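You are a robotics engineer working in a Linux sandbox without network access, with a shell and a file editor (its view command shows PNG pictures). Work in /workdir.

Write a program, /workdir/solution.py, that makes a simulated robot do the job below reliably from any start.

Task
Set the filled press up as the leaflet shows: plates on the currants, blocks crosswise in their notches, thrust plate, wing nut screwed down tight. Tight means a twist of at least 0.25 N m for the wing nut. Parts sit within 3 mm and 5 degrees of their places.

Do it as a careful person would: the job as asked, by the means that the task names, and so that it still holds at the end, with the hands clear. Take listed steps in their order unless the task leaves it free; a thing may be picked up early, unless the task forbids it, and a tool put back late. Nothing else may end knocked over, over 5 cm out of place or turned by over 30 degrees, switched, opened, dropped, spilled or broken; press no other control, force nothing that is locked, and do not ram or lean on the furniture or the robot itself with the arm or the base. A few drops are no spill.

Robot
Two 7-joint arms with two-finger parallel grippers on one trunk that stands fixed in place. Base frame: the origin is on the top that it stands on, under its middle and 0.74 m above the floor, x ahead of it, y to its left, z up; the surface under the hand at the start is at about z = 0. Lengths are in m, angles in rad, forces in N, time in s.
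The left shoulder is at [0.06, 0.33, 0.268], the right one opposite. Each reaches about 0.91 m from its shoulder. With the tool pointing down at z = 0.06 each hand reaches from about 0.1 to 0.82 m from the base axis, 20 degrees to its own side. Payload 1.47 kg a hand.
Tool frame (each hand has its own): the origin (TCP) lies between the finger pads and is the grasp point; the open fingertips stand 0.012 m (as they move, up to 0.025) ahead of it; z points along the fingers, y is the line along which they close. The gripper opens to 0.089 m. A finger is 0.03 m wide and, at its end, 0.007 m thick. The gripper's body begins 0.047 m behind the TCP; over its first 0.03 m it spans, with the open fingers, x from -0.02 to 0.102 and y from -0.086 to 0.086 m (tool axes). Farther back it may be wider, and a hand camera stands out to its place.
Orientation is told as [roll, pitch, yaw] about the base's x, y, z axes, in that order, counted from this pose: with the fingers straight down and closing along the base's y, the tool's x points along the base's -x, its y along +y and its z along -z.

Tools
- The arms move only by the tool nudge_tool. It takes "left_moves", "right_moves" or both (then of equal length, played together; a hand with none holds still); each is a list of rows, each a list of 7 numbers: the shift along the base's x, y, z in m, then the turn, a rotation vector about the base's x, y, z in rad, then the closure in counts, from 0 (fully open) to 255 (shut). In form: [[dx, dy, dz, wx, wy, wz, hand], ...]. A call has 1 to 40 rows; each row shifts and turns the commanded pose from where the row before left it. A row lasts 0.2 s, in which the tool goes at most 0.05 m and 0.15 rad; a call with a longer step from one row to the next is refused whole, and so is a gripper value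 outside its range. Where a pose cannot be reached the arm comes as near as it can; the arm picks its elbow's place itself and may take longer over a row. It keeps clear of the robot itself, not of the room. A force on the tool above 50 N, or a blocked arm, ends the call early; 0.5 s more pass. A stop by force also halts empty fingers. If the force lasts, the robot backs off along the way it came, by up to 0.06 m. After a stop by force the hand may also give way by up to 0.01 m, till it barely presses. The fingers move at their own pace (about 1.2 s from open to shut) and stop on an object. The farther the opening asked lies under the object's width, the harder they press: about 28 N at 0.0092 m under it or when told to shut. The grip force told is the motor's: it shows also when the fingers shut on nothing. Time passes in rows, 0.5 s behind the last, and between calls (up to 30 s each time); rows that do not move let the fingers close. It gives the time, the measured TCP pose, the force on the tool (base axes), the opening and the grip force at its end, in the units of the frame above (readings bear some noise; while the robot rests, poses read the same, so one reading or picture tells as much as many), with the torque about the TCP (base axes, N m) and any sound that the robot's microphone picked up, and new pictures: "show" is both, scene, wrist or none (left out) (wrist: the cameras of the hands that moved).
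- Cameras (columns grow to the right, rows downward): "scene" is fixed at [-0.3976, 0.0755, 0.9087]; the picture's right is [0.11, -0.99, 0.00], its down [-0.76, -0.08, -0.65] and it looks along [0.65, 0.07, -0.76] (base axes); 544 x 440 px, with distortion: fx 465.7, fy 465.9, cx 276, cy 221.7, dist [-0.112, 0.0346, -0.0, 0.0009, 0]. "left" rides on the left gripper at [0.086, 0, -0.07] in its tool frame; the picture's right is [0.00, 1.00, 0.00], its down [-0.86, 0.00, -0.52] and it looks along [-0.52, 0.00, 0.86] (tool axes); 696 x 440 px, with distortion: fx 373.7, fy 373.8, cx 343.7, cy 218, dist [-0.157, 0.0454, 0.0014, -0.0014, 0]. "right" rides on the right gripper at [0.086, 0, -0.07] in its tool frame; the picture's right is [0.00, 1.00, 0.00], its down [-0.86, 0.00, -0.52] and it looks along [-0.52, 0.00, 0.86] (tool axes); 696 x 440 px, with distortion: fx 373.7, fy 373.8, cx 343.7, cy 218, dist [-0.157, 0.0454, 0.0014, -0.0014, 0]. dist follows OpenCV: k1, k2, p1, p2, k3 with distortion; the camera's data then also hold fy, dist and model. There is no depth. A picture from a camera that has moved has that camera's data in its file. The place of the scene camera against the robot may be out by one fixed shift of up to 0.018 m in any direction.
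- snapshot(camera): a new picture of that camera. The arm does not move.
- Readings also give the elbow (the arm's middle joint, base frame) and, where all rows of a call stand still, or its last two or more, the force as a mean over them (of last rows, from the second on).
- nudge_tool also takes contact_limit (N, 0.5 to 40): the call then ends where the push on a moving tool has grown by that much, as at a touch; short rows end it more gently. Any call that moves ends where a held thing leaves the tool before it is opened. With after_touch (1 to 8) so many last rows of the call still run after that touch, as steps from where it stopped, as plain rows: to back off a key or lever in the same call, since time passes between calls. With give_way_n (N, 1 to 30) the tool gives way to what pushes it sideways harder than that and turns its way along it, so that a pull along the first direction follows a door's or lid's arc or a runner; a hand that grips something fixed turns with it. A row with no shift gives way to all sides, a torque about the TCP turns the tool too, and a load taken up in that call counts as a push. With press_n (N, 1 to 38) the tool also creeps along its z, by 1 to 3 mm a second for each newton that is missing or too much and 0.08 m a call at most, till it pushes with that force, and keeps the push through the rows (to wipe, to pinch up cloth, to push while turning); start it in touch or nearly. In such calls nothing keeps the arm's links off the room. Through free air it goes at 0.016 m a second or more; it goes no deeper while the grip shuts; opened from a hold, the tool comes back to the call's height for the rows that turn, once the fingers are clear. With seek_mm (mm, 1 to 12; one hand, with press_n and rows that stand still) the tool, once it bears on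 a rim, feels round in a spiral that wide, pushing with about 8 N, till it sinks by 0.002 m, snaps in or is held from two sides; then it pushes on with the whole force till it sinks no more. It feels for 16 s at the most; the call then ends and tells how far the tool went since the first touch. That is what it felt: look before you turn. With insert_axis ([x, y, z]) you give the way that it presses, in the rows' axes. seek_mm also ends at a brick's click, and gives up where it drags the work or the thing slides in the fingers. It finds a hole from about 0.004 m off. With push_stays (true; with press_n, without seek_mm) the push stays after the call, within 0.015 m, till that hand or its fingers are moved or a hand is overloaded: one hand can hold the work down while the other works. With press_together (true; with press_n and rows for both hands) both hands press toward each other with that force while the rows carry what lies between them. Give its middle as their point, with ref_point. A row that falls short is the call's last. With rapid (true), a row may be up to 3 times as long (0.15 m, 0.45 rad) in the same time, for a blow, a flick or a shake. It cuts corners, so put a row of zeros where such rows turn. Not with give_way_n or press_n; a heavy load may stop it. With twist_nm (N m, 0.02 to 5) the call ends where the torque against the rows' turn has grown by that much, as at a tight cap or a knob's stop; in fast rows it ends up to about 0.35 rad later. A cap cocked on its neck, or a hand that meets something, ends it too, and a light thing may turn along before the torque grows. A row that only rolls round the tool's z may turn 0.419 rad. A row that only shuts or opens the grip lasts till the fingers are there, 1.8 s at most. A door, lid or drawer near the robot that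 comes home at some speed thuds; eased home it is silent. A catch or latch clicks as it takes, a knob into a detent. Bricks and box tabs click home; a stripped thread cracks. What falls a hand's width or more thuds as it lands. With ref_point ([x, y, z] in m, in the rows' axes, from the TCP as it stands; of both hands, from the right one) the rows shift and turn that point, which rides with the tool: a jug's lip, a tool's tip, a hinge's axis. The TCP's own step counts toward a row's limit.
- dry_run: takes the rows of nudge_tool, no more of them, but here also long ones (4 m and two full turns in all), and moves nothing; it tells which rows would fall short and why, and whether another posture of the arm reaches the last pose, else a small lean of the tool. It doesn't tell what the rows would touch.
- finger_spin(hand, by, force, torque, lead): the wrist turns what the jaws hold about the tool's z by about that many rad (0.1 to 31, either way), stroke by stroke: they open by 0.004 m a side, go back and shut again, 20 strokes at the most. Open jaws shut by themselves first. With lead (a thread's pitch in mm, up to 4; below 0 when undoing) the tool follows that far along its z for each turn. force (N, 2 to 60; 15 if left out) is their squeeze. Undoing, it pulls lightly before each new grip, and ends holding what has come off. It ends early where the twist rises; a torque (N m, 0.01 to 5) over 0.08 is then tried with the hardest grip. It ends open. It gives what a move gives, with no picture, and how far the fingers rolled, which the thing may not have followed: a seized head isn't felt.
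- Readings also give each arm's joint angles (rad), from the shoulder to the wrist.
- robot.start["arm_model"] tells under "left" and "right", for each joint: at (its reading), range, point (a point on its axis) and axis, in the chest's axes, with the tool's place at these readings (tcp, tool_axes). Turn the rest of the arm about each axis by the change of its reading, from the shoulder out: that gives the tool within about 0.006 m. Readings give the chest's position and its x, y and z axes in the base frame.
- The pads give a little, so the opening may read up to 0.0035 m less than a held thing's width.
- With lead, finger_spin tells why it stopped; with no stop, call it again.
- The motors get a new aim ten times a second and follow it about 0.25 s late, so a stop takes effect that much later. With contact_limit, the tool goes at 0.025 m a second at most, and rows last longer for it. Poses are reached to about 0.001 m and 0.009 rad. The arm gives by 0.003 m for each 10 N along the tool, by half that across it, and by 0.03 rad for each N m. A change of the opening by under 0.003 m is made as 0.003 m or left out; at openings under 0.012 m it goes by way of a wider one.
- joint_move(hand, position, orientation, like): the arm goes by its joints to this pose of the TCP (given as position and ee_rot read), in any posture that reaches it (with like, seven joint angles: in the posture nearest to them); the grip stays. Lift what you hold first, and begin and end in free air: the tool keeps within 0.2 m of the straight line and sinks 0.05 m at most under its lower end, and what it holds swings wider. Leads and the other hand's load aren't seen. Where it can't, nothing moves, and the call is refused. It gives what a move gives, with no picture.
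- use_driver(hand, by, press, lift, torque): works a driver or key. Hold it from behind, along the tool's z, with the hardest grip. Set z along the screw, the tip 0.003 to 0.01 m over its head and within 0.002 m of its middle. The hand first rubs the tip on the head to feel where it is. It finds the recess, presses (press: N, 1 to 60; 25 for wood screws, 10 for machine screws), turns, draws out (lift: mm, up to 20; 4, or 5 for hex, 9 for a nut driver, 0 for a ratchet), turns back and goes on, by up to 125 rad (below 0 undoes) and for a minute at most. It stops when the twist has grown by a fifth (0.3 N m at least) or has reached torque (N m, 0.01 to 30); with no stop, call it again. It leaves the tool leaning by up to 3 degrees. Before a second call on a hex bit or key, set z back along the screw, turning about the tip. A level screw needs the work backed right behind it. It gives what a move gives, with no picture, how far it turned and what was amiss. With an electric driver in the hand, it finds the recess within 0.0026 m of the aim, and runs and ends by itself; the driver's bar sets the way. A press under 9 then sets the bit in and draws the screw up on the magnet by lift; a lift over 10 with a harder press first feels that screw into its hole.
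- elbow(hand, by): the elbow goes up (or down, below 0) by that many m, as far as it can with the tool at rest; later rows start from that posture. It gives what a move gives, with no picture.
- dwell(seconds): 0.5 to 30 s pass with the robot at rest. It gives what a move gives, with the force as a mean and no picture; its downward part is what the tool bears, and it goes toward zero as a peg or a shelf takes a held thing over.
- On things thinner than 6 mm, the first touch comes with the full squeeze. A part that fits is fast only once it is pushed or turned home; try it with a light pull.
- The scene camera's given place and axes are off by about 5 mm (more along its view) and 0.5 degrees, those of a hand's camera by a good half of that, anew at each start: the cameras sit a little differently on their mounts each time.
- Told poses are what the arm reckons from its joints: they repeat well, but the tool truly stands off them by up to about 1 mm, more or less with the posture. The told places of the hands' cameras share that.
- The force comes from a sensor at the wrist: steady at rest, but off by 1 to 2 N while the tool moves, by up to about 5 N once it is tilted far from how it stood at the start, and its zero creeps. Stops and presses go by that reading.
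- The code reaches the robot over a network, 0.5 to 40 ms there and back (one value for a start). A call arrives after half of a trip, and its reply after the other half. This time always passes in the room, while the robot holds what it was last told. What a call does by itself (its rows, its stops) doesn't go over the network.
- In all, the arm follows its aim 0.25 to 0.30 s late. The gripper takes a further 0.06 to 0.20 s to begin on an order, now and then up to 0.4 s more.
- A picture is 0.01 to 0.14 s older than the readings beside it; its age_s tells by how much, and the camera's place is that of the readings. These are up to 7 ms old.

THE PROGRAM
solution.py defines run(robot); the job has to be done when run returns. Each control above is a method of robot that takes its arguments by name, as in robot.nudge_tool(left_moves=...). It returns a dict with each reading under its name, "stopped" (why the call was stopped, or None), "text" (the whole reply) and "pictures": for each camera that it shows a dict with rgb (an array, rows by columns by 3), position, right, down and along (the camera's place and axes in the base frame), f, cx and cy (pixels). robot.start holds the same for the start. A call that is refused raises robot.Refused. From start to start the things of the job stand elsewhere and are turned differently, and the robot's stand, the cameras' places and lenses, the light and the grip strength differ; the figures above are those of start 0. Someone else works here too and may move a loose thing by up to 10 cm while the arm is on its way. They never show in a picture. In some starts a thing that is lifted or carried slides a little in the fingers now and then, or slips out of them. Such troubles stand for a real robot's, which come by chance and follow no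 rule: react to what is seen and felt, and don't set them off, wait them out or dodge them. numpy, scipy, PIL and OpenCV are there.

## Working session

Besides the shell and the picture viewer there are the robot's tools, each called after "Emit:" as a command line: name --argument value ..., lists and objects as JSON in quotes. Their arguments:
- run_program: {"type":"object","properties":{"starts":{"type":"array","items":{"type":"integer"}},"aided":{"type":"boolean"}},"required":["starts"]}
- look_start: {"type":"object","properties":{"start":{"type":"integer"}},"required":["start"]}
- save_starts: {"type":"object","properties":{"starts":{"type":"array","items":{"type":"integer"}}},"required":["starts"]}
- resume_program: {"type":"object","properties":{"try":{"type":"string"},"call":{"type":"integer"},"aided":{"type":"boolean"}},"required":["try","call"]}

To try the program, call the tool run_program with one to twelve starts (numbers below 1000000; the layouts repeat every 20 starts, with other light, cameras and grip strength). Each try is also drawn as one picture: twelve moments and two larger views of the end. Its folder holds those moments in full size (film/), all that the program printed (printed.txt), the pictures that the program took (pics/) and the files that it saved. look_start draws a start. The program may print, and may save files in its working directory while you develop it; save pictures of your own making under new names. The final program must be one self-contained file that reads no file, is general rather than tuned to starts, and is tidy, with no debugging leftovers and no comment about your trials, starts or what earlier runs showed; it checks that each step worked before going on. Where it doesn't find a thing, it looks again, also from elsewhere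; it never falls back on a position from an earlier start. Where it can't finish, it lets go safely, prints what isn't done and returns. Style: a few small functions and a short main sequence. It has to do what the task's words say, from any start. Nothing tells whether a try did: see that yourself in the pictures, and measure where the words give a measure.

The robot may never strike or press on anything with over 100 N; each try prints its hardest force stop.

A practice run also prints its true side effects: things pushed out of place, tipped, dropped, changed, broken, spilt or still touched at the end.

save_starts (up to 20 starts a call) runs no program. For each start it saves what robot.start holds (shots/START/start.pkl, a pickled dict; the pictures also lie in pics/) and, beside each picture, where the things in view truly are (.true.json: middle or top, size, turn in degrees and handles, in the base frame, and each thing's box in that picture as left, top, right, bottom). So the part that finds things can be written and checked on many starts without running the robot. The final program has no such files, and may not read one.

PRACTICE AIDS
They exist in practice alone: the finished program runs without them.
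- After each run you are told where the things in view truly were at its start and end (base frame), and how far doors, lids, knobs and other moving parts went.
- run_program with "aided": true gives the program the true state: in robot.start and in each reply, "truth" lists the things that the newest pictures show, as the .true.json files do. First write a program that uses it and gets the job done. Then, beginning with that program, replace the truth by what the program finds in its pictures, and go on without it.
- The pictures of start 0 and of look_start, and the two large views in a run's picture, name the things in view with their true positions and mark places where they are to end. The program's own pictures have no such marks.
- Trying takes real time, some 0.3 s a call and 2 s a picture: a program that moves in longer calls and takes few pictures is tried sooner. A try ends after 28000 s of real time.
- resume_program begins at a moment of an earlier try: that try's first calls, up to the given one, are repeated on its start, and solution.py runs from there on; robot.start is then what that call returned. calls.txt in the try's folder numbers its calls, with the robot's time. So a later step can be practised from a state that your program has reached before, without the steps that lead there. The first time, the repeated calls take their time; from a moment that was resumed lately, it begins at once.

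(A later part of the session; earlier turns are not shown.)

```bash
cd /workdir; cat src/c_vision.py
```

```text
# ---------------------------------------------------------------- seeing

ROUND_BALL = np.vstack([arc(np.cos(rise), np.sin(rise), count=11) for rise in np.linspace(-1.3, 1.3, 6)])


def colour_channels(rgb, free):
    """How much each pixel looks like each material, and pictures in which each material's top is bright.

    Colours are taken relative to the picture's greys, which are mostly the table.
    """
    smooth = cv2.GaussianBlur(rgb.astype(np.float32), (0, 0), 0.8) + 4
    r, g, b = cv2.split(smooth)
    total = r + g + b
    grey = smooth[(abs(r - b) < 0.1 * total) & (abs(r - g) < 0.06 * total) & (total > 170) & (total < 690) & free]
    grey = grey[np.argsort(grey.sum(1))[len(grey) // 7:len(grey) // 2]]
    r, g, b = cv2.split(smooth / np.float32(np.median(grey, axis=0) if len(grey) > 700 else 125))
    total = r + g + b
    paper = np.clip(np.log(total / 3), -0.1, 0.3) / 0.3
    return {'wood': np.clip(((r - b) / total - 0.07) / 0.05, 0, 1) * (g - b > 0.25 * (r - b)),
            'red': np.clip(((r - g) / total - 0.14) / 0.06, 0, 1),
            'dark': np.clip(np.log(3 / total) / 0.5, 0, 1) * (r - b < 0.06 * total),
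            'paper': paper, 'paper edge': 0.15 * paper,
            'wood edge': 0.3 * r + 0.7 * g - 0.7 * b, 'red edge': r - 0.8 * g, 'dark edge': -g}


def camera_of(picture):
    camera = pose(*picture['position'])
    camera[:3, :3] = Rotation.from_matrix(np.c_[picture['right'], picture['down'], picture['along']]).as_matrix()
    return camera


class View:
    """One picture, with its camera's pose and with what the robot hides in it (solids and balls)."""

    def __init__(self, picture, camera, blind=(), balls=()):
        self.picture, self.camera, self.blind, self.channels = picture, camera, list(blind), {}
        self.free = np.zeros(picture['rgb'].shape[:2], np.uint8)
        self.free[5:-5, 5:-5] = 1
        for *middle, radius in balls:
            pixels = self.project(middle + (radius + 0.01) * ROUND_BALL)
            if (pixels > -1e3).all(1).any():
                cv2.fillConvexPoly(self.free, cv2.convexHull(pixels[pixels[:, 0] > -1e3].astype(np.int32)), 0)

    def channel(self, name):
        if not self.channels:
            self.channels = colour_channels(self.picture['rgb'], self.free > 0)
        return self.channels[name]

    def project(self, points, camera=None):
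        """Pixels of points in the base frame; far outside the picture for what it cannot show."""
        local = carry(inv(self.camera if camera is None else camera), points)
        depth = np.maximum(local[..., 2], 1e-3)
        x, y = np.clip(local[..., 0] / depth, -3, 3), np.clip(local[..., 1] / depth, -3, 3)
        picture, r2 = self.picture, x * x + y * y
        k1, k2, p1, p2 = picture['dist'][:4]
        gain = 1 + k1 * r2 + k2 * r2 * r2
        u = x * gain + 2 * p1 * x * y + p2 * (r2 + 2 * x * x)
        v = y * gain + 2 * p2 * x * y + p1 * (r2 + 2 * y * y)
        pixels = np.stack([picture['f'] * u + picture['cx'], picture['fy'] * v + picture['cy']], axis=-1)
        return np.where((local[..., 2:] > 0.02) & (r2[..., None] < 2.2), pixels, -1e3)

    def pixels(self, points):
        return np.clip(self.project(points) + 0.5, 0, np.array(self.free.shape[::-1]) - 1).astype(int).T

    def shows(self, points, solids=()):
        column, row = self.pixels(points)
        inside = self.free[row, column] > 0
        inside[inside] = ~hidden(self.camera[:3, 3], points[inside], self.blind + list(solids))
        return inside

    def shows_plainly(self, part, solids):
        near = norm((part.place - self.camera)[:3, 3]) < 0.5
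        return near and self.shows(part.points() + [0, 0, 0.002], solids).mean() > 0.9

    def patch(self):
        """The middle and the half width of the patch of table that the picture shows."""
        eye, along = self.camera[:3, 3], self.camera[:3, 2]
        return eye + along * eye[2] / max(-along[2], 0.6), min(0.5, 1.3 * eye[2])


def lookup(image, pixels):
    return cv2.remap(image, pixels.astype(np.float32), None, cv2.INTER_CUBIC, borderMode=cv2.BORDER_REPLICATE)


def nearest_edges(image, pairs, reach):
    """For projected edge points: the outward normal, the way along it to the best edge, and its strength."""
    ahead = pairs[:, 1] - pairs[:, 0]
    normal = np.c_[-ahead[:, 1], ahead[:, 0]] / (norm(ahead, axis=1, keepdims=True) + 1e-12)
    ways = np.arange(-reach - 1, reach + 1.01, 0.5)
    profile = lookup(image, pairs[:, :1] + ways[:, None] * normal[:, None])
    fall, ways = profile[:, :-2] - profile[:, 2:], ways[1:-1]
    fall = np.maximum(fall, -0.5 * fall)        # a shadow may swap an edge's bright and dark sides
    before, peak, after = fall[:, :-2], fall[:, 1:-1], fall[:, 2:]
    peak = np.where((peak >= before) & (peak > after), np.maximum(peak, 0), 0)
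    best = np.arange(len(peak)), (np.sqrt(peak) * (1.3 - (ways[1:-1] / reach) ** 2)).argmax(1)
    bend = np.maximum(2 * peak[best] - before[best] - after[best], 1e-6)
    way = ways[1:-1][best[1]] + np.clip(0.25 * (after[best] - before[best]) / bend, -0.25, 0.25)
    return normal, way, peak[best]


def align(projected, images, spread, reaches):
    """The parameters at which projected(parameters) lies on the images' edges, and the share that does.

    spread tells how far from zero each parameter is likely to be; reaches are the search widths in pixels.
    """
    values, spread = np.zeros(len(spread)), np.asarray(spread, float)
    for reach in reaches:
        pairs = projected(values)
        found = [nearest_edges(image, part, reach) for image, part in zip(images, pairs)]
        normal, way, strength = (np.concatenate(column) for column in zip(*found))
        here = np.vstack(pairs)[:, 0]
        slopes = np.transpose([((np.vstack(projected(values + nudge))[:, 0] - here) * normal).sum(1) / 1e-5
                               for nudge in 1e-5 * np.eye(len(values))]) * spread
        change = np.zeros(len(values))
        for softness in np.array([0.6, 0.4, 0.25, 0.25]) * reach:
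            weight = np.clip(strength / 0.03, 0, 1) ** 2 / (1 + ((way - slopes @ change) / softness) ** 2) ** 2
            change = np.linalg.solve((slopes.T * weight) @ slopes + np.eye(len(values)),
                                     (slopes.T * weight) @ way - values / spread)
        values = values + change * spread
    return values, np.mean((abs(way - slopes @ change) < 0.9) & (strength > 0.012))


def top_view(views, channel, points, solids):
    """The channel's mean over the views at a grid of points; a middling value where none shows them."""
    total, count = np.full(points.shape[:2], 0.004), np.full(points.shape[:2], 0.01)
    for view in views:
        shown = view.shows(points.reshape(-1, 3), solids).reshape(count.shape)
        total, count = total + shown * lookup(view.channel(channel), view.project(points)), count + shown
    return (total / count).astype(np.float32)


def resemblance(views, pattern, place, solids):
    return sum(weight * top_view(views, channel, carry(place, points)[None], solids).mean()
               for channel, points, weight in pattern)


def search(views, pattern, middle, span, cell, yaws, solids=(), most=1):
    """The places within span of the middle that best match a pattern of (channel, level points, weight).

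    Gives up to `most` pairs of score and pose, the best first.
    """
    steps = np.arange(-round(span / cell), round(span / cell) + 1) * cell
    x, y = np.meshgrid(middle[0] + steps, middle[1] + steps)
    reach = int(max(norm(points[:, :2], axis=1).max() for _, points, _ in pattern) / cell) + 2
    scores = np.zeros((len(yaws),) + x.shape, np.float32)
    for layer in {(channel, points[0, 2]) for channel, points, _ in pattern}:
        image = top_view(views, layer[0], np.dstack([x, y, np.full(x.shape, layer[1])]), solids)
        for score, yaw in zip(scores, yaws):
            kernel = np.zeros((2 * reach + 1, 2 * reach + 1), np.float32)
            for channel, points, weight in pattern:
                if (channel, points[0, 2]) == layer:
                    cells = np.rint(carry(pose(yaw=yaw), points) / cell).astype(int) + reach
                    np.add.at(kernel, (cells[:, 1], cells[:, 0]), weight / len(points))
            score += cv2.filter2D(image - 0.4, -1, kernel, borderType=cv2.BORDER_CONSTANT) + 0.4 * kernel.sum()
    best, found = scores.max(0), []
    for _ in range(most):
        at = np.unravel_index(best.argmax(), best.shape)
        found.append((best[at], pose(x[at], y[at], 0, yaws[scores[:, at[0], at[1]].argmax()])))
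        best[np.hypot(x - x[at], y - y[at]) < 0.028] = -1
    return found


def seen_edges(view, kind, place, solids):
    """The edges of those faces of a part that look at the camera; none if most of them are hidden."""
    rays = carry(inv(place), view.camera[:3, 3]) - kind.edges[:, 0]
    facing = kind.edges[((kind.edges[:, 2] - kind.edges[:, 0]) * rays).sum(1) > 0.5e-4 * norm(rays, axis=1)]
    shown = facing[view.shows(carry(place, facing[:, 0]), list(solids) + placed(place, kind.solids))]
    return shown[:, :2] if len(shown) > max(25, 0.25 * len(facing)) else []


def refine(views, kind, start, spread, solids, reaches):
    """One descent from start to the nearest edges; gives the pose and the share of the edges that fit."""
    shown = [(view, pairs) for view in views for pairs in [seen_edges(view, kind, start, solids)] if len(pairs)]
    if not shown:
        return start, 0.0
    values, share = align(lambda values: [view.project(carry(start @ pose(*values), pairs)) for view, pairs in shown],
                          [view.channel(kind.colour + ' edge') for view, _ in shown], spread, reaches)
    return start @ pose(*values), share


def best_of(fits):
    return max(fits, key=lambda fitted: fitted[1])


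# How uncertain a part's pose is (x, y, z, yaw, pitch, roll), and hops that get a fit off a neighbouring edge.
SHIFTS = [pose(sign * x) for x in (0.002, 0.005, 0.009) for sign in (1, -1)]
SLIDES = SHIFTS + [pose(z=z) for z in (-0.005, -0.002, 0.002)] + [pose(pitch=a) for a in (-0.1, -0.04, 0.04, 0.1)]
SWAYS = [hop for sign in (1, -1) for hop in (pose(y=sign * 0.004), pose(yaw=sign * 0.12))]
TILTS = [hop for angle in (0.27, -0.27) for hop in (pose(roll=angle), pose(yaw=angle))]
ON_TABLE = (0.01, 0.01, 1e-6, 0.2), SHIFTS + SWAYS
IN_HAND = (0.003, 0.001, 0.002, 0.01, 0.03, 0.003), SLIDES
ANYHOW = (0.004, 0.004, 0.004, 0.06, 0.06, 0.06), SLIDES + SWAYS + TILTS


def fit(views, kind, start, freedom, solids=()):
    """The pose near start at which a part's edges lie on those in the views, and the share of them that do."""
    spread, hops = freedom
    place, share = refine(views, kind, start, spread, solids, (7, 4, 2.5, 2))
    while 0.1 < share < 0.8:
        better = best_of(refine(views, kind, place @ hop, spread, solids, (5, 3, 2)) for hop in hops)
        if better[1] < share + 0.04:
            break
        place, share = better
    return place, share


def grounded(view, kind, place):
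    """One picture tells distance poorly, so a part that nearly touches the table goes along the ray till it does."""
    points = carry(place, kind.edges[:, 0])
    ray, gap = points.mean(0) - view.camera[:3, 3], points[:, 2].min()
    return shifted(place, -gap * ray / ray[2]) if abs(gap) < 0.008 else place


def find_again(views, part, solids, thorough):
    """Fits a part near its old place. One that stood flat on the table is taken to do so still, at least at first."""
    flat = part.place[2, 2] > 0.999 and abs(part.place[2, 3]) < 0.001
    place, share = fit(views, part.kind, part.place, ON_TABLE if flat else ANYHOW, solids)
    if flat and thorough and share <= 0.5:
        place, share = fit(views, part.kind, part.place, ANYHOW, solids)
    return grounded(views[0], part.kind, place) if len(views) == 1 else place, share


def spot(views, kind, middle, span, solids, least_match=0.5):
    """The parts of one kind that seem to stand upright on the table, each as (colour match, edge share, part)."""
    found, centre = [], pose(*kind.pattern[0][1].mean(0)[:2])
    yaws = [0] if kind.round else all_round(60)
    for match, guess in search(views, kind.pattern, middle, span, span / 130, yaws, solids, most=10):
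        if match > least_match:
            starts = [guess, guess @ centre @ HALF_TURN @ inv(centre)] if kind is PLATE else [guess]
            place, share = best_of(fit(views, kind, start, ON_TABLE, solids) for start in starts)
            found.append((match, share, Part(kind, place)))
    return [seen for seen in found if seen[1] > 0.6]


# A fallen part may lie anywhere and anyhow. It is looked for in a grid of voxels, with edges in these directions.
VOXEL, GRID = 0.004, (181, 181, 105)
DIRECTIONS = np.vstack([arc(1, 0, 0, np.pi, 9)[:-1], arc(0.87, 0.5, count=13)[:-1], arc(0.45, 0.89, count=7)[:-1]])


def colour_clues(view, colour, points):
    column, row = view.pixels(points)
    return view.channel(colour)[row, column]


def has_its_colour(views, part, solids):
    core = part.core(0.75)
    clues = np.concatenate([colour_clues(view, part.kind.colour, core[view.shows(core, solids)]) for view in views])
    return clues.sum() > 0.3 * len(clues)


def edge_clues(view, colour, points):
    """For each direction and point, how near the picture has an edge that would run so."""
    across, down = (cv2.Sobel(1000 * view.channel(colour + ' edge'), -1, *order) for order in ((1, 0), (0, 1)))
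    plain, slope = cv2.Canny(np.int16(across), np.int16(down), 40, 80, L2gradient=True) == 0, np.arctan2(across, -down)
    ways = np.array([cv2.distanceTransform(np.uint8(plain | (abs(np.cos(slope - angle)) < 0.93)), cv2.DIST_L2, 3)
                     for angle in all_round(8, 2)])
    (column, row), here = view.pixels(points), view.project(points)
    slopes = np.array([np.arctan2(*(view.project(points + 0.001 * way) - here).T[::-1]) for way in DIRECTIONS])
    return np.maximum(1 - ways[np.rint(slopes * 8 / np.pi).astype(int) % 8, row, column] / 6, 0)


def agreement(views, clues, colour, points, solids):
    """The mean of the clues over those views that show each point."""
    shown = [view.shows(points, solids) for view in views]
    return sum(clues(view, colour, points) * there for view, there in zip(views, shown)) / (sum(shown) + 0.3)


def voxel_points(middle, voxels):
    cells = np.transpose(np.unravel_index(voxels, GRID)) - [GRID[0] // 2, GRID[1] // 2, 20]
    return [*middle[:2], 0] + VOXEL * cells


def unknown_matter(views, colour, middle, solids):
    """The voxels outside the solids that have the colour in all views, and their edges' strength by direction."""
    layers = np.arange(np.prod(GRID), dtype=np.int32).reshape(GRID)[20:-20, 20:-20, 20:-20].reshape(GRID[0] - 40, -1)
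    matter, volume = np.zeros(np.prod(GRID), bool), np.zeros((len(DIRECTIONS), np.prod(GRID)), np.uint8)
    for layer in layers:
        layer = layer[sum(colour_clues(view, colour, voxel_points(middle, layer)) for view in views) > 1.2]
        layer = layer[abs(distance(voxel_points(middle, layer), solids + [TABLE]) - 0.035) < 0.036]
        matter[layer] = agreement(views, colour_clues, colour, voxel_points(middle, layer), solids) > 0.6
    near = np.flatnonzero(binary_dilation(matter.reshape(GRID)))
    points = voxel_points(middle, near)
    apart = distance(points, solids + [TABLE]) > 0.002
    volume[:, near] = agreement(views, edge_clues, colour, points, solids) ** 2 * np.where(apart, 100, 30)
    return near[apart & matter[near]], volume


def rough_poses(views, kind, middle, solids):
    """Tries a part in many attitudes on the unknown matter; gives the poses that match best, a few for each spot."""
    matter, volume = unknown_matter(views, kind.colour, middle, solids)
    if not len(matter):
        return []
    random, centre, guesses = np.random.default_rng(0), kind.points.mean(0), []
    for rest, spread in list(itertools.product(kind.rests, (0.01, 0.15, 0.4))) * (1200 // len(kind.rests)):
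        attitude = pose(0, 0, 0, random.uniform(0, 2 * np.pi), *random.normal(0, spread, 2)) @ rest
        lines = (random.permutation(kind.edges) - centre) @ attitude[:3, :3].T
        lines = lines[np.argsort(lines[:, 2, 2] - lines[:, 0, 2] < 0.4e-4, kind='stable')[:64]]
        cells = np.rint(lines[:, 0] / VOXEL).astype(int) @ [GRID[1] * GRID[2], GRID[2], 1]
        cells += abs((lines[:, 1] - lines[:, 0]) @ DIRECTIONS.T).argmax(1) * volume.shape[1]
        scores = volume.ravel()[cells[:12, None] + matter].sum(0, dtype=np.int16)
        likely = matter[np.argsort(scores, kind='stable')[-600:]]
        scores = volume.ravel()[cells[:, None] + likely].sum(0)
        guesses.append((scores.max(), voxel_points(middle, likely[scores.argmax()]), attitude))
    spots, poses = [], []
    for _, at, attitude in sorted(guesses, key=lambda guess: guess[0], reverse=True):
        if len(spots) < 24 and sum(norm(at - other) < 0.015 for other in spots) < 6:
            spots.append(at)
            poses.append(shifted(attitude, at - carry(attitude, centre)))
    return poses


def hunt(views, kind, middle, solids, slots):
    """Parts of one kind near the middle in any attitude, half hidden or in one of the slots, as spot() gives them."""
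    def judged(place, share):
        gaps = distance(carry(place, kind.edges[:, 0]), solids + [TABLE])       # a part neither floats nor sinks in
        witnesses = sum(len(seen_edges(view, kind, place, solids)) > 0 for view in views)
        return place, (share - 10 * max(abs(gaps.min()) - 0.005, 0)) * np.mean(gaps > -0.004) * (witnesses > 1)

    fits = [judged(*refine(views, kind, start, 2 * np.array(ANYHOW[0]), solids, (9, 6, 4, 2.5, 2)))
            for start in rough_poses(views, kind, middle, solids)]
    starts = [place for place, _ in sorted(fits, key=lambda fitted: -fitted[1])[:5]] + slots
    starts += [part.place for _, _, part in spot(views, kind, middle, 0.3, solids, least_match=0.25)]
    fits = [judged(*fit(views, kind, start, ANYHOW, solids)) for start in starts]
    print('  hunted', [('%.2f' % share, mm(place)) for place, share in fits if share > 0.4])  # DEBUG
    return [(1, share, Part(kind, place)) for place, share in fits if share > 0.6]
```

```bash
cd /workdir; cat src/f_bench.py src/h_task.py
```

```text
# ---------------------------------------------------------------- the bench

class Bench:
    """The robot and all that it has seen: the fixed things, the loose parts and the stack on the press."""

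    def __init__(self, robot):
        self.robot, self.state = robot, robot.start
        self.arms = [Arm(self, 'left'), Arm(self, 'right')]
        self.main, self.press = self.arms[0], None
        self.room, self.loose, self.stack = list(MAST), [], []
        self.open_slots = {}        # by kind: where the present step's parts are still to go
        self.on_table = []          # points where the table is known to be
        self.tried = []             # tool poses of shoves, and of grips that have failed

    def call(self, control, **arguments):
        """Works a control, and tells whether it was stopped. Raises Trouble if a held part has been lost."""
        self.state = getattr(self.robot, control)(**arguments)
        for arm in self.arms:
            if arm.held and arm.reading('grip_width') < arm.held_width - 0.005:
                lost, arm.held = arm.held, None
                x, y = (arm.tool() @ lost.place)[:2, 3]
                over_press = norm(self.press[:2, 3] - [x, y]) < 0.11
                self.loose.append(Part(lost.kind, pose(x, y, RIM if over_press else 0), sure=False))
                print('SLIP', lost.kind.name, N, mm(arm.tool() @ lost.place))  # DEBUG
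                raise Trouble(f'the {lost.kind.name} slipped out of the fingers')
        return bool(self.state['stopped'])

    def failures(self, tool):
        return sum(abs(tool - earlier).max() < 0.05 for earlier in self.tried)

    def on_press(self, part):
        x, y, z = carry(inv(self.press), part.points().mean(0))
        return np.hypot(x, y) < 0.11 and z > 0.1

    def spindle(self):
        return placed(self.press, [SPINDLE])

    def standing(self):
        """Everything but the table and the loose parts."""
        press = [] if self.press is None else placed(self.press, PRESS)
        return self.room + press + solids_of(self.stack)

    def obstacles(self, but=None):
        brims = [] if self.press is None else placed(self.press, BRIMS)
        return [TABLE] + brims + self.standing() + solids_of(part for part in self.loose if part is not but)

    def notice(self, views, wanted=None, fallen=None):
        """Brings the list of loose parts up to date with pictures, which have to show the wanted part.

        The fallen part is looked for all round its place, in any attitude.
        """
        solids = self.standing()
        middle, span = (fallen.place[:3, 3], 0.3) if fallen else views[0].patch()
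        found = [seen for kind in KINDS for seen in spot(views, kind, middle, span, solids)]
        for part in list(self.loose):
            sought = part in (wanted, fallen)
            if sought or (part.sure and any(view.shows_plainly(part, solids) for view in views)):
                self.loose.remove(part)
                place, share = find_again(views, part, solids, part is wanted)
                if share > 0.5:
                    part.place, part.sure = place, True
                    found.append((1.1, share, part))
                elif not sought:
                    found.append((0.8, 0.5, part))
        found = [seen for seen in found if has_its_colour(views, seen[2], solids)]
        if fallen:
            solids += solids_of(part for _, share, part in found if share > 0.7)
            hunted = hunt(views, fallen.kind, middle, solids, self.open_slots.get(fallen.kind, []))
            found += [seen for seen in hunted if has_its_colour(views, seen[2], solids)]
        self.take_in(found)

    def take_in(self, found):
        """Lists those of the found parts that are within reach and in no other's place, the likeliest first."""
        for match, share, part in sorted(found, key=lambda seen: -0.5 * seen[0] - seen[1]):
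            near = min(norm(part.place[:3, 3] - arm.linkage.shoulder) for arm in self.arms) < 0.95
            if near and match + share > 1.25 and not any(map(part.overlaps, self.loose + self.stack)):
                self.loose.append(part)
                self.on_table.append(part.place[:2, 3])


def find_furniture(bench):
    """Finds the press, the leaflet and the wall behind it; turns the hands to look round until it has.

    Gives the leaflet's pose and each hand's pictures.
    """
    picture = bench.robot.snapshot(camera='scene')['pictures']['scene']
    scene = View(picture, camera_of(picture), balls=np.vstack([arm.balls() for arm in bench.arms]))
    taken = {arm: [arm.look()] for arm in bench.arms}
    spins = [-1.3 * np.sign(arm.reading('joint angles')[6]) * np.eye(7)[6] for arm in bench.arms]
    for turns in (2, 1, 1):
        for arm, spin in list(zip(bench.arms, spins)) * turns:
            arm.swing(arm.reading('joint angles') + spin)
            taken[arm].append(arm.look())
        views = sum(taken.values(), [scene])
        press_match, press = search(views, PRESS_PATTERN, (0.4, 0), 0.55, 0.005, [0], MAST)[0]
        in_front = MAST + placed(press, PRESS)
        leaflet_match, leaflet = search(views, LEAFLET_PATTERN, (0.5, 0), 0.75, 0.008, all_round(90), in_front)[0]
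        print('furniture', press_match, leaflet_match)  # DEBUG
        if press_match > 0.4 and leaflet_match > 0.95:
            break
    if press_match < 0.4 or leaflet_match < 0.8:
        raise Trouble('the press and its leaflet are not to be seen')
    bench.press, bench.room = press, placed(leaflet, LEAFLET.solids) + MAST
    yaws = numbers(leaflet)[3] + np.radians(np.arange(-25, 26))
    wall_match, wall = search(views[1:], WALL_PATTERN, leaflet[:2, 3], 0.8, 0.006, yaws, bench.standing())[0]
    print('wall', wall_match, mm(inv(wall) @ press))  # DEBUG
    bench.room += placed(wall, [WALL] if wall_match > 0.4 else [])
    bench.main = min(bench.arms, key=lambda arm: norm(arm.linkage.shoulder - press[:3, 3]) - 0.1 * (arm.hand == 'left'))
    bench.on_table = [press[:2, 3], leaflet[:2, 3]] + [arm.linkage.shoulder[:2] for arm in bench.arms]
    return leaflet, taken


def fit_staves(views, press, spread, solids=()):
    """The share of the staves' edges that fit, the press's pose, and the error of the camera's mount."""
    solids = list(solids) + placed(press, [SPINDLE])
    shown = [(view, STAVES[view.shows(carry(press, STAVES[:, 0]), solids), :2]) for view in views]
    shown = [(view, pairs) for view, pairs in shown if len(pairs) > 0.12 * len(STAVES)]

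    def projected(values):
        place, mount = press @ pose(*values[:4]), pose(*values[4:])
        return [view.project(carry(place, pairs), view.camera @ mount) for view, pairs in shown]

    if not shown:
        return 0.0, press, pose()
    values, share = align(projected, [view.channel('wood edge') for view, _ in shown], spread, (10, 7, 5, 3, 2, 2))
    return share, press @ pose(*values[:4]), pose(*values[4:])


def remount(arm, views, mount):
    """Corrects a hand's camera, and its pictures, for the error of its mount."""
    arm.lens = arm.lens @ mount
    for view in views:
        view.camera = view.camera @ mount


def measure_press(bench, earlier):
    """Looks at the press from all sides, for its exact pose and for how the main hand's camera truly sits."""
    arm, views = bench.main, []
    bearing = np.arctan2(*(bench.press[:2, 3] - arm.linkage.shoulder[:2])[::-1])
    for turn, height in zip(np.linspace(-2.6, 2.6, 6), (0.4, 0.29) * 3):
        ways = [(None, [pose(*bench.press[:2, 3], height, bearing + turn) @ HALF_TURN @ DOWN])]
        arm.travel(arm.options(ways, bench.obstacles()))
        views.append(arm.look())
    centre = search(views, PRESS_PATTERN, bench.press[:2, 3], 0.13, 0.002, [0])[0][1]
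    share, press, mount = max((fit_staves(views, centre @ pose(yaw=yaw), [0.005, 0.005, 1e-6, 0.05] + [0.005] * 6)
                               for yaw in all_round(5, 20)), key=lambda found: found[0])
    print('press', '%.2f' % share, mm(press), 'mount', mm(mount))  # DEBUG
    if share < 0.6:
        raise Trouble('the staves of the basket cannot be made out')
    remount(arm, earlier + views, mount)
    bench.press = max((press @ pose(yaw=yaw) for yaw in all_round(20)),
                      key=lambda place: resemblance(views, SPOUT_PATTERN, place, placed(press, PRESS[:3])))
    print('  turned', mm(bench.press))  # DEBUG
    return views


def survey(bench):
    """Finds the fixed things and the loose parts."""
    leaflet, taken = find_furniture(bench)
    other = bench.main.other()
    other.park()
    views = taken[other] + taken[bench.main] + measure_press(bench, taken[bench.main])
    share, _, mount = fit_staves(taken[other], bench.press, [1e-6] * 4 + [0.003] * 6)
    print('other', '%.2f' % share, mm(mount))  # DEBUG
    remount(other, taken[other], mount if share > 0.75 else pose())
    leaflet = refine(views, LEAFLET, leaflet, (0.01, 0.01, 1e-6, 0.04), bench.standing()[1:], (14, 9, 6, 4))[0]
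    bench.room[:1] = placed(leaflet, LEAFLET.solids)
    for view in views:
        bench.notice([view])
    print('survey', sorted(part.kind.name[-5:] for part in bench.loose))  # DEBUG
    dump(bench, 'survey')  # DEBUG
    return True


def look_at(bench, arm, point, bearings):
    """A close picture of a point from one of these sides; none if the arm can't get there."""
    stands = (0.18, 0.04), (0.28, 0.02), (0.18, 0.16), (0.3, 0.1), (0.25, 0.25)
    ways = [(3 * (height + back), [pose(*point, bearing) @ pose(back, 0, height) @ HALF_TURN @ DOWN])
            for bearing in bearings for height, back in stands]
    options = sorted(arm.options(ways, bench.obstacles()), key=lambda option: option.cost + option.label)
    if not any(arm.route(option.posture) for option in options[:6]):
        return []
    arm.travel(options)
    return [arm.look()]


def examine(bench, doubtful):
    """Looks from four sides at where a part may be, and lists what lies there, whichever way up."""
    for arm in (bench.main, bench.main.other()):
        arm.other().park()
        arm.fingers(0.089)
        views = [view for side in all_round(4)
                 for view in look_at(bench, arm, doubtful.place[:3, 3], side + all_round(3, 4))]
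        if len(views) > 1:
            dump(bench, 'examine', views)  # DEBUG
            bench.notice(views, fallen=doubtful)
            print('  examined', [mm(p.place) for p in bench.loose if p.kind is doubtful.kind])  # DEBUG
            return
    bench.loose = [part for part in bench.loose if part is not doubtful]


def look_around(bench, kind):
    """Searches the press and the table round it until a part of this kind is listed."""
    rings = [pose(yaw=yaw) @ pose(radius) for radius, count in ((0.28, 6), (0.55, 10)) for yaw in all_round(count)]
    for place in bench.press @ np.array([pose(z=RIM)] + rings):
        if distance(place[:3, 3] + [0, 0, 0.4], bench.room) > 0.05:
            examine(bench, Part(kind, place))
        if any(part.kind is kind for part in bench.loose):
            return
    raise Impasse(f'a {kind.name} is nowhere to be seen')


# ---------------------------------------------------------------- the job

STROKE = np.pi      # how far one stroke turns the nut
PLAY = 0.6          # how far the open fingers turn before they meet its wings
TWIST = 0.5         # N m, twice what counts as tight
OVER_WINGS = 0, 0, 0.05


def attempt(bench, step, *arguments):
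    """Repeats a step until it reports success, putting right what went wrong in between."""
    for _ in range(24):
        try:
            for arm in bench.arms:
                if arm.held:
                    put_aside(bench, arm)
            for part in [part for part in bench.loose if not part.sure]:
                examine(bench, part)
            if step(bench, *arguments):
                return
        except (Trouble, bench.robot.Refused) as trouble:
            print(f'Trying again: {trouble}.')
            dump(bench, 'trouble')  # DEBUG
    raise Impasse('the step keeps failing')


def take(bench, kind):
    """Gets a part of this kind into the main hand; tells whether it has, or has only had to prepare for it."""
    if not any(part.kind is kind for part in bench.loose):
        look_around(bench, kind)
    parts = list(filter(bench.on_press, bench.loose)) or [part for part in bench.loose if part.kind is kind]
    choices = [(option.cost, part) for part in parts if part.kind is kind
               for option in ways_to(bench, bench.main, part, kind.holds)[:1]]
    print('TAKE', kind.name, N, len(parts), len(choices))  # DEBUG
    if choices:
        grasp(bench, bench.main, min(choices, key=lambda choice: choice[0])[1], kind.holds)
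    else:
        bring_near(bench, parts)
    return bool(choices)


def lower_onto(bench, slots, turns=(0,)):
    """Brings the held part over one of the slots and lowers it till it touches; the tool keeps room for the turns."""
    arm, part = bench.main, bench.main.held
    above = 0.018 if part.kind.colour == 'wood' else SPINDLE_TOP + 0.008 - slots[0][2, 3]
    aside = 0.012 * (part.kind is PLATE)        # clear of the spindle until the plate's cut-out is lined up with it
    ways = [(slot, [slot @ pose(0, 2 * aside, above + 0.018) @ inv(part.place)]
             + [slot @ pose(yaw=turn) @ inv(part.place) for turn in turns]) for slot in slots]
    slot = arm.travel(arm.options(ways, bench.room))
    measure_held(arm, bench.spindle())
    arm.glide(slot @ pose(0, aside, above) @ inv(part.place), 0.01)
    view = measure_held(arm, bench.spindle())
    if not part.sure:
        raise Trouble(f'the {part.kind.name} cannot be made out in the fingers')
    seen = drift(bench, view, placed(arm.tool(), part.solids())) @ slot
    for _ in range(2):
        arm.glide(seen @ pose(z=above) @ inv(part.place), 0.004, contact_limit=4)
    arm.move([0, 0, -above - 0.008], 0.001, contact_limit=3)
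    print('  down', mm(inv(seen) @ arm.tool() @ part.place), arm.reading('wrist_force'), arm.reading('torque'), N)  # DEBUG
    return slot


def fill(bench, kind, slots):
    """Puts one more part into a slot; tells whether all slots were already filled."""
    for part in [part for part in bench.loose if part.kind is kind and any(map(part.sits_in, slots))]:
        bench.loose.remove(part)
        bench.stack.append(part)
    empty = [slot for slot in slots if not any(part.sits_in(slot) for part in bench.stack if part.kind is kind)]
    bench.open_slots = {kind: empty}
    if empty and take(bench, kind):
        let_go(bench, bench.main, lower_onto(bench, [slot @ turn for slot in empty for turn in kind.turns]))
    return not empty


def turn_nut(bench, angle, step, **how):
    """Turns the hand clockwise about the spindle; tells whether it was stopped."""
    arm, count = bench.main, int(abs(angle) / step) + 1
    return arm.rows([[0, 0, 0, 0, 0, -angle / count]] * count, **how)


def start_nut(bench, slot):
    """Sets the held nut on the spindle, turns it in, and tries with a light pull that the thread has taken it."""
    arm = bench.main
    lower_onto(bench, [slot @ pose(yaw=yaw) for yaw in all_round(24)], np.linspace(0, -STROKE - PLAY, 4))
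    axis = ((arm.tool() @ arm.held.place) - arm.tool())[:3, 3] * [1, 1, 0]
    jammed = turn_nut(bench, STROKE, 0.135, press_n=4, ref_point=axis.tolist(), twist_nm=0.15)
    print('  turned in', jammed, mm(inv(bench.press) @ arm.tool() @ arm.held.place), arm.reading('torque'), N)  # DEBUG
    if jammed:
        turn_nut(bench, -STROKE, 0.135, ref_point=axis.tolist())
    before = arm.tool()
    caught = arm.move([0, 0, 0.006], 0.0005, contact_limit=7) or arm.tool()[2, 3] < before[2, 3] + 0.002
    print('  caught', caught, mm(inv(bench.press) @ arm.tool() @ arm.held.place), arm.reading('wrist_force'), N)  # DEBUG
    if not caught and not arm.move([0, 0, 0.03], 0.002, contact_limit=5):
        raise Trouble('the thread did not take the wing nut')
    arm.glide(before, 0.002)
    let_go(bench, arm)


def see_nut(bench, nut):
    """Finds the nut on the spindle, however far it has been turned."""
    views, spindle = [bench.main.look()], bench.spindle()
    starts = [bench.press @ pose(z=SPINDLE_TOP - down, yaw=yaw) for yaw in all_round(20, 2) for down in (0.006, 0.016)]
    start, _ = best_of(refine(views, NUT, start, ANYHOW[0], spindle, (9, 5, 3, 2)) for start in starts)
    nut.place, share = fit(views, NUT, start, ANYHOW, spindle)
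    print('  nut', mm(inv(bench.press) @ nut.place), '%.2f' % share, N)  # DEBUG
    dump(bench, 'nut')  # DEBUG
    nut.sure = share > 0.5 and nut.sits_in(starts[0])
    if not nut.sure:
        raise Trouble('the wing nut is not to be seen on the spindle')
    return numbers(nut.place)


def run_down(bench, tool):
    """Drives the nut's wings round with the open fingers, stroke by stroke from this pose, until it bears."""
    arm = bench.main
    for _ in range(20):
        arm.glide(shifted(tool, OVER_WINGS))
        if arm.glide(tool, 0.005, contact_limit=5):
            arm.back_off(0.08)
            raise Trouble('the fingers came down on the wing nut')
        if turn_nut(bench, STROKE + PLAY, 0.145, twist_nm=0.25):
            return
        turn_nut(bench, -PLAY, 0.31)
        arm.move(OVER_WINGS)
        turn_nut(bench, -STROKE, 0.4)


def tighten(arm):
    """Turns on in small steps; tells whether the twist has been reached."""
    for _ in range(40):
        arm.rows([[0, 0, 0, 0, 0, -0.015]] * 2 + [np.zeros(6)] * 2)
        print('  twist', arm.reading('torque'), N)  # DEBUG
        if arm.reading('torque')[2] > TWIST:
            return True
    return False


def screw_down(bench, nut, seat):
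    """Screws the started nut down; tells whether it is tight and at the height of its seat."""
    arm, yaw = bench.main, see_nut(bench, nut)[3] - 0.36
    tools = [pose(*bench.press[:2, 3], seat + 0.029, yaw + half) @ DOWN for half in (0, np.pi)]
    ways = [(tool, [shifted(tool, OVER_WINGS)] + [tool @ pose(yaw=turn) for turn in np.linspace(0, STROKE + PLAY, 4)])
            for tool in tools]
    arm.fingers(0.056)
    run_down(bench, arm.travel(arm.options(ways, bench.room)))
    tight = tighten(arm)
    turn_nut(bench, -0.4, 0.1)
    arm.back_off(0.08)
    return abs(see_nut(bench, nut)[2] - seat) < 0.003 and tight


def fasten(bench, seat):
    """Starts the nut on the spindle or, once it is there, screws it down; tells whether it is tight."""
    slot = bench.press @ pose(z=SPINDLE_TOP - 0.004)
    bench.open_slots = {NUT: [slot @ pose(z=-0.006, yaw=yaw) for yaw in all_round(8, 2)]}
    for part in bench.loose:
        if part.kind is NUT and part.sits_in(slot):
            return screw_down(bench, part, seat)
    if take(bench, NUT):
        start_nut(bench, slot)
    return False


def build(bench):
    """Does the steps of the job in their order, and yields after each."""
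    def pair(level, yaw):
        return [bench.press @ pose(z=level, yaw=yaw + half) @ pose(y=NOTCH) for half in (0, np.pi)]

    yield attempt(bench, fill, PLATE, pair(CURRANTS, 0))
    level = np.mean([part.place[2, 3] for part in bench.stack]) + PLATE.height
    for layer in (1, 2, 3):
        yield attempt(bench, fill, BLOCK, pair(level - LAP, layer * np.pi / 2))
        level += BLOCK.height - LAP
    yield attempt(bench, fill, THRUST, [bench.press @ pose(z=level)])
    yield attempt(bench, fasten, level + THRUST.height)


def withdraw(bench):
    """Sets down what the hands still hold, and takes them away from the work."""
    for arm in bench.arms:
        with contextlib.suppress(Trouble, Impasse, bench.robot.Refused):
            if arm.held:
                put_aside(bench, arm)
            arm.park()


def run(robot):
    bench = Bench(robot)
    to_do = ['plates', 'first blocks', 'second blocks', 'third blocks', 'thrust plate', 'wing nut']
    try:
        attempt(bench, survey)
        for _ in build(bench):
            to_do.pop(0)
        print('The press is set up and the wing nut is tight.')
    except Impasse as impasse:
        print(f'Not done: {", ".join(to_do)}; {impasse}.')
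    finally:
        withdraw(bench)
```

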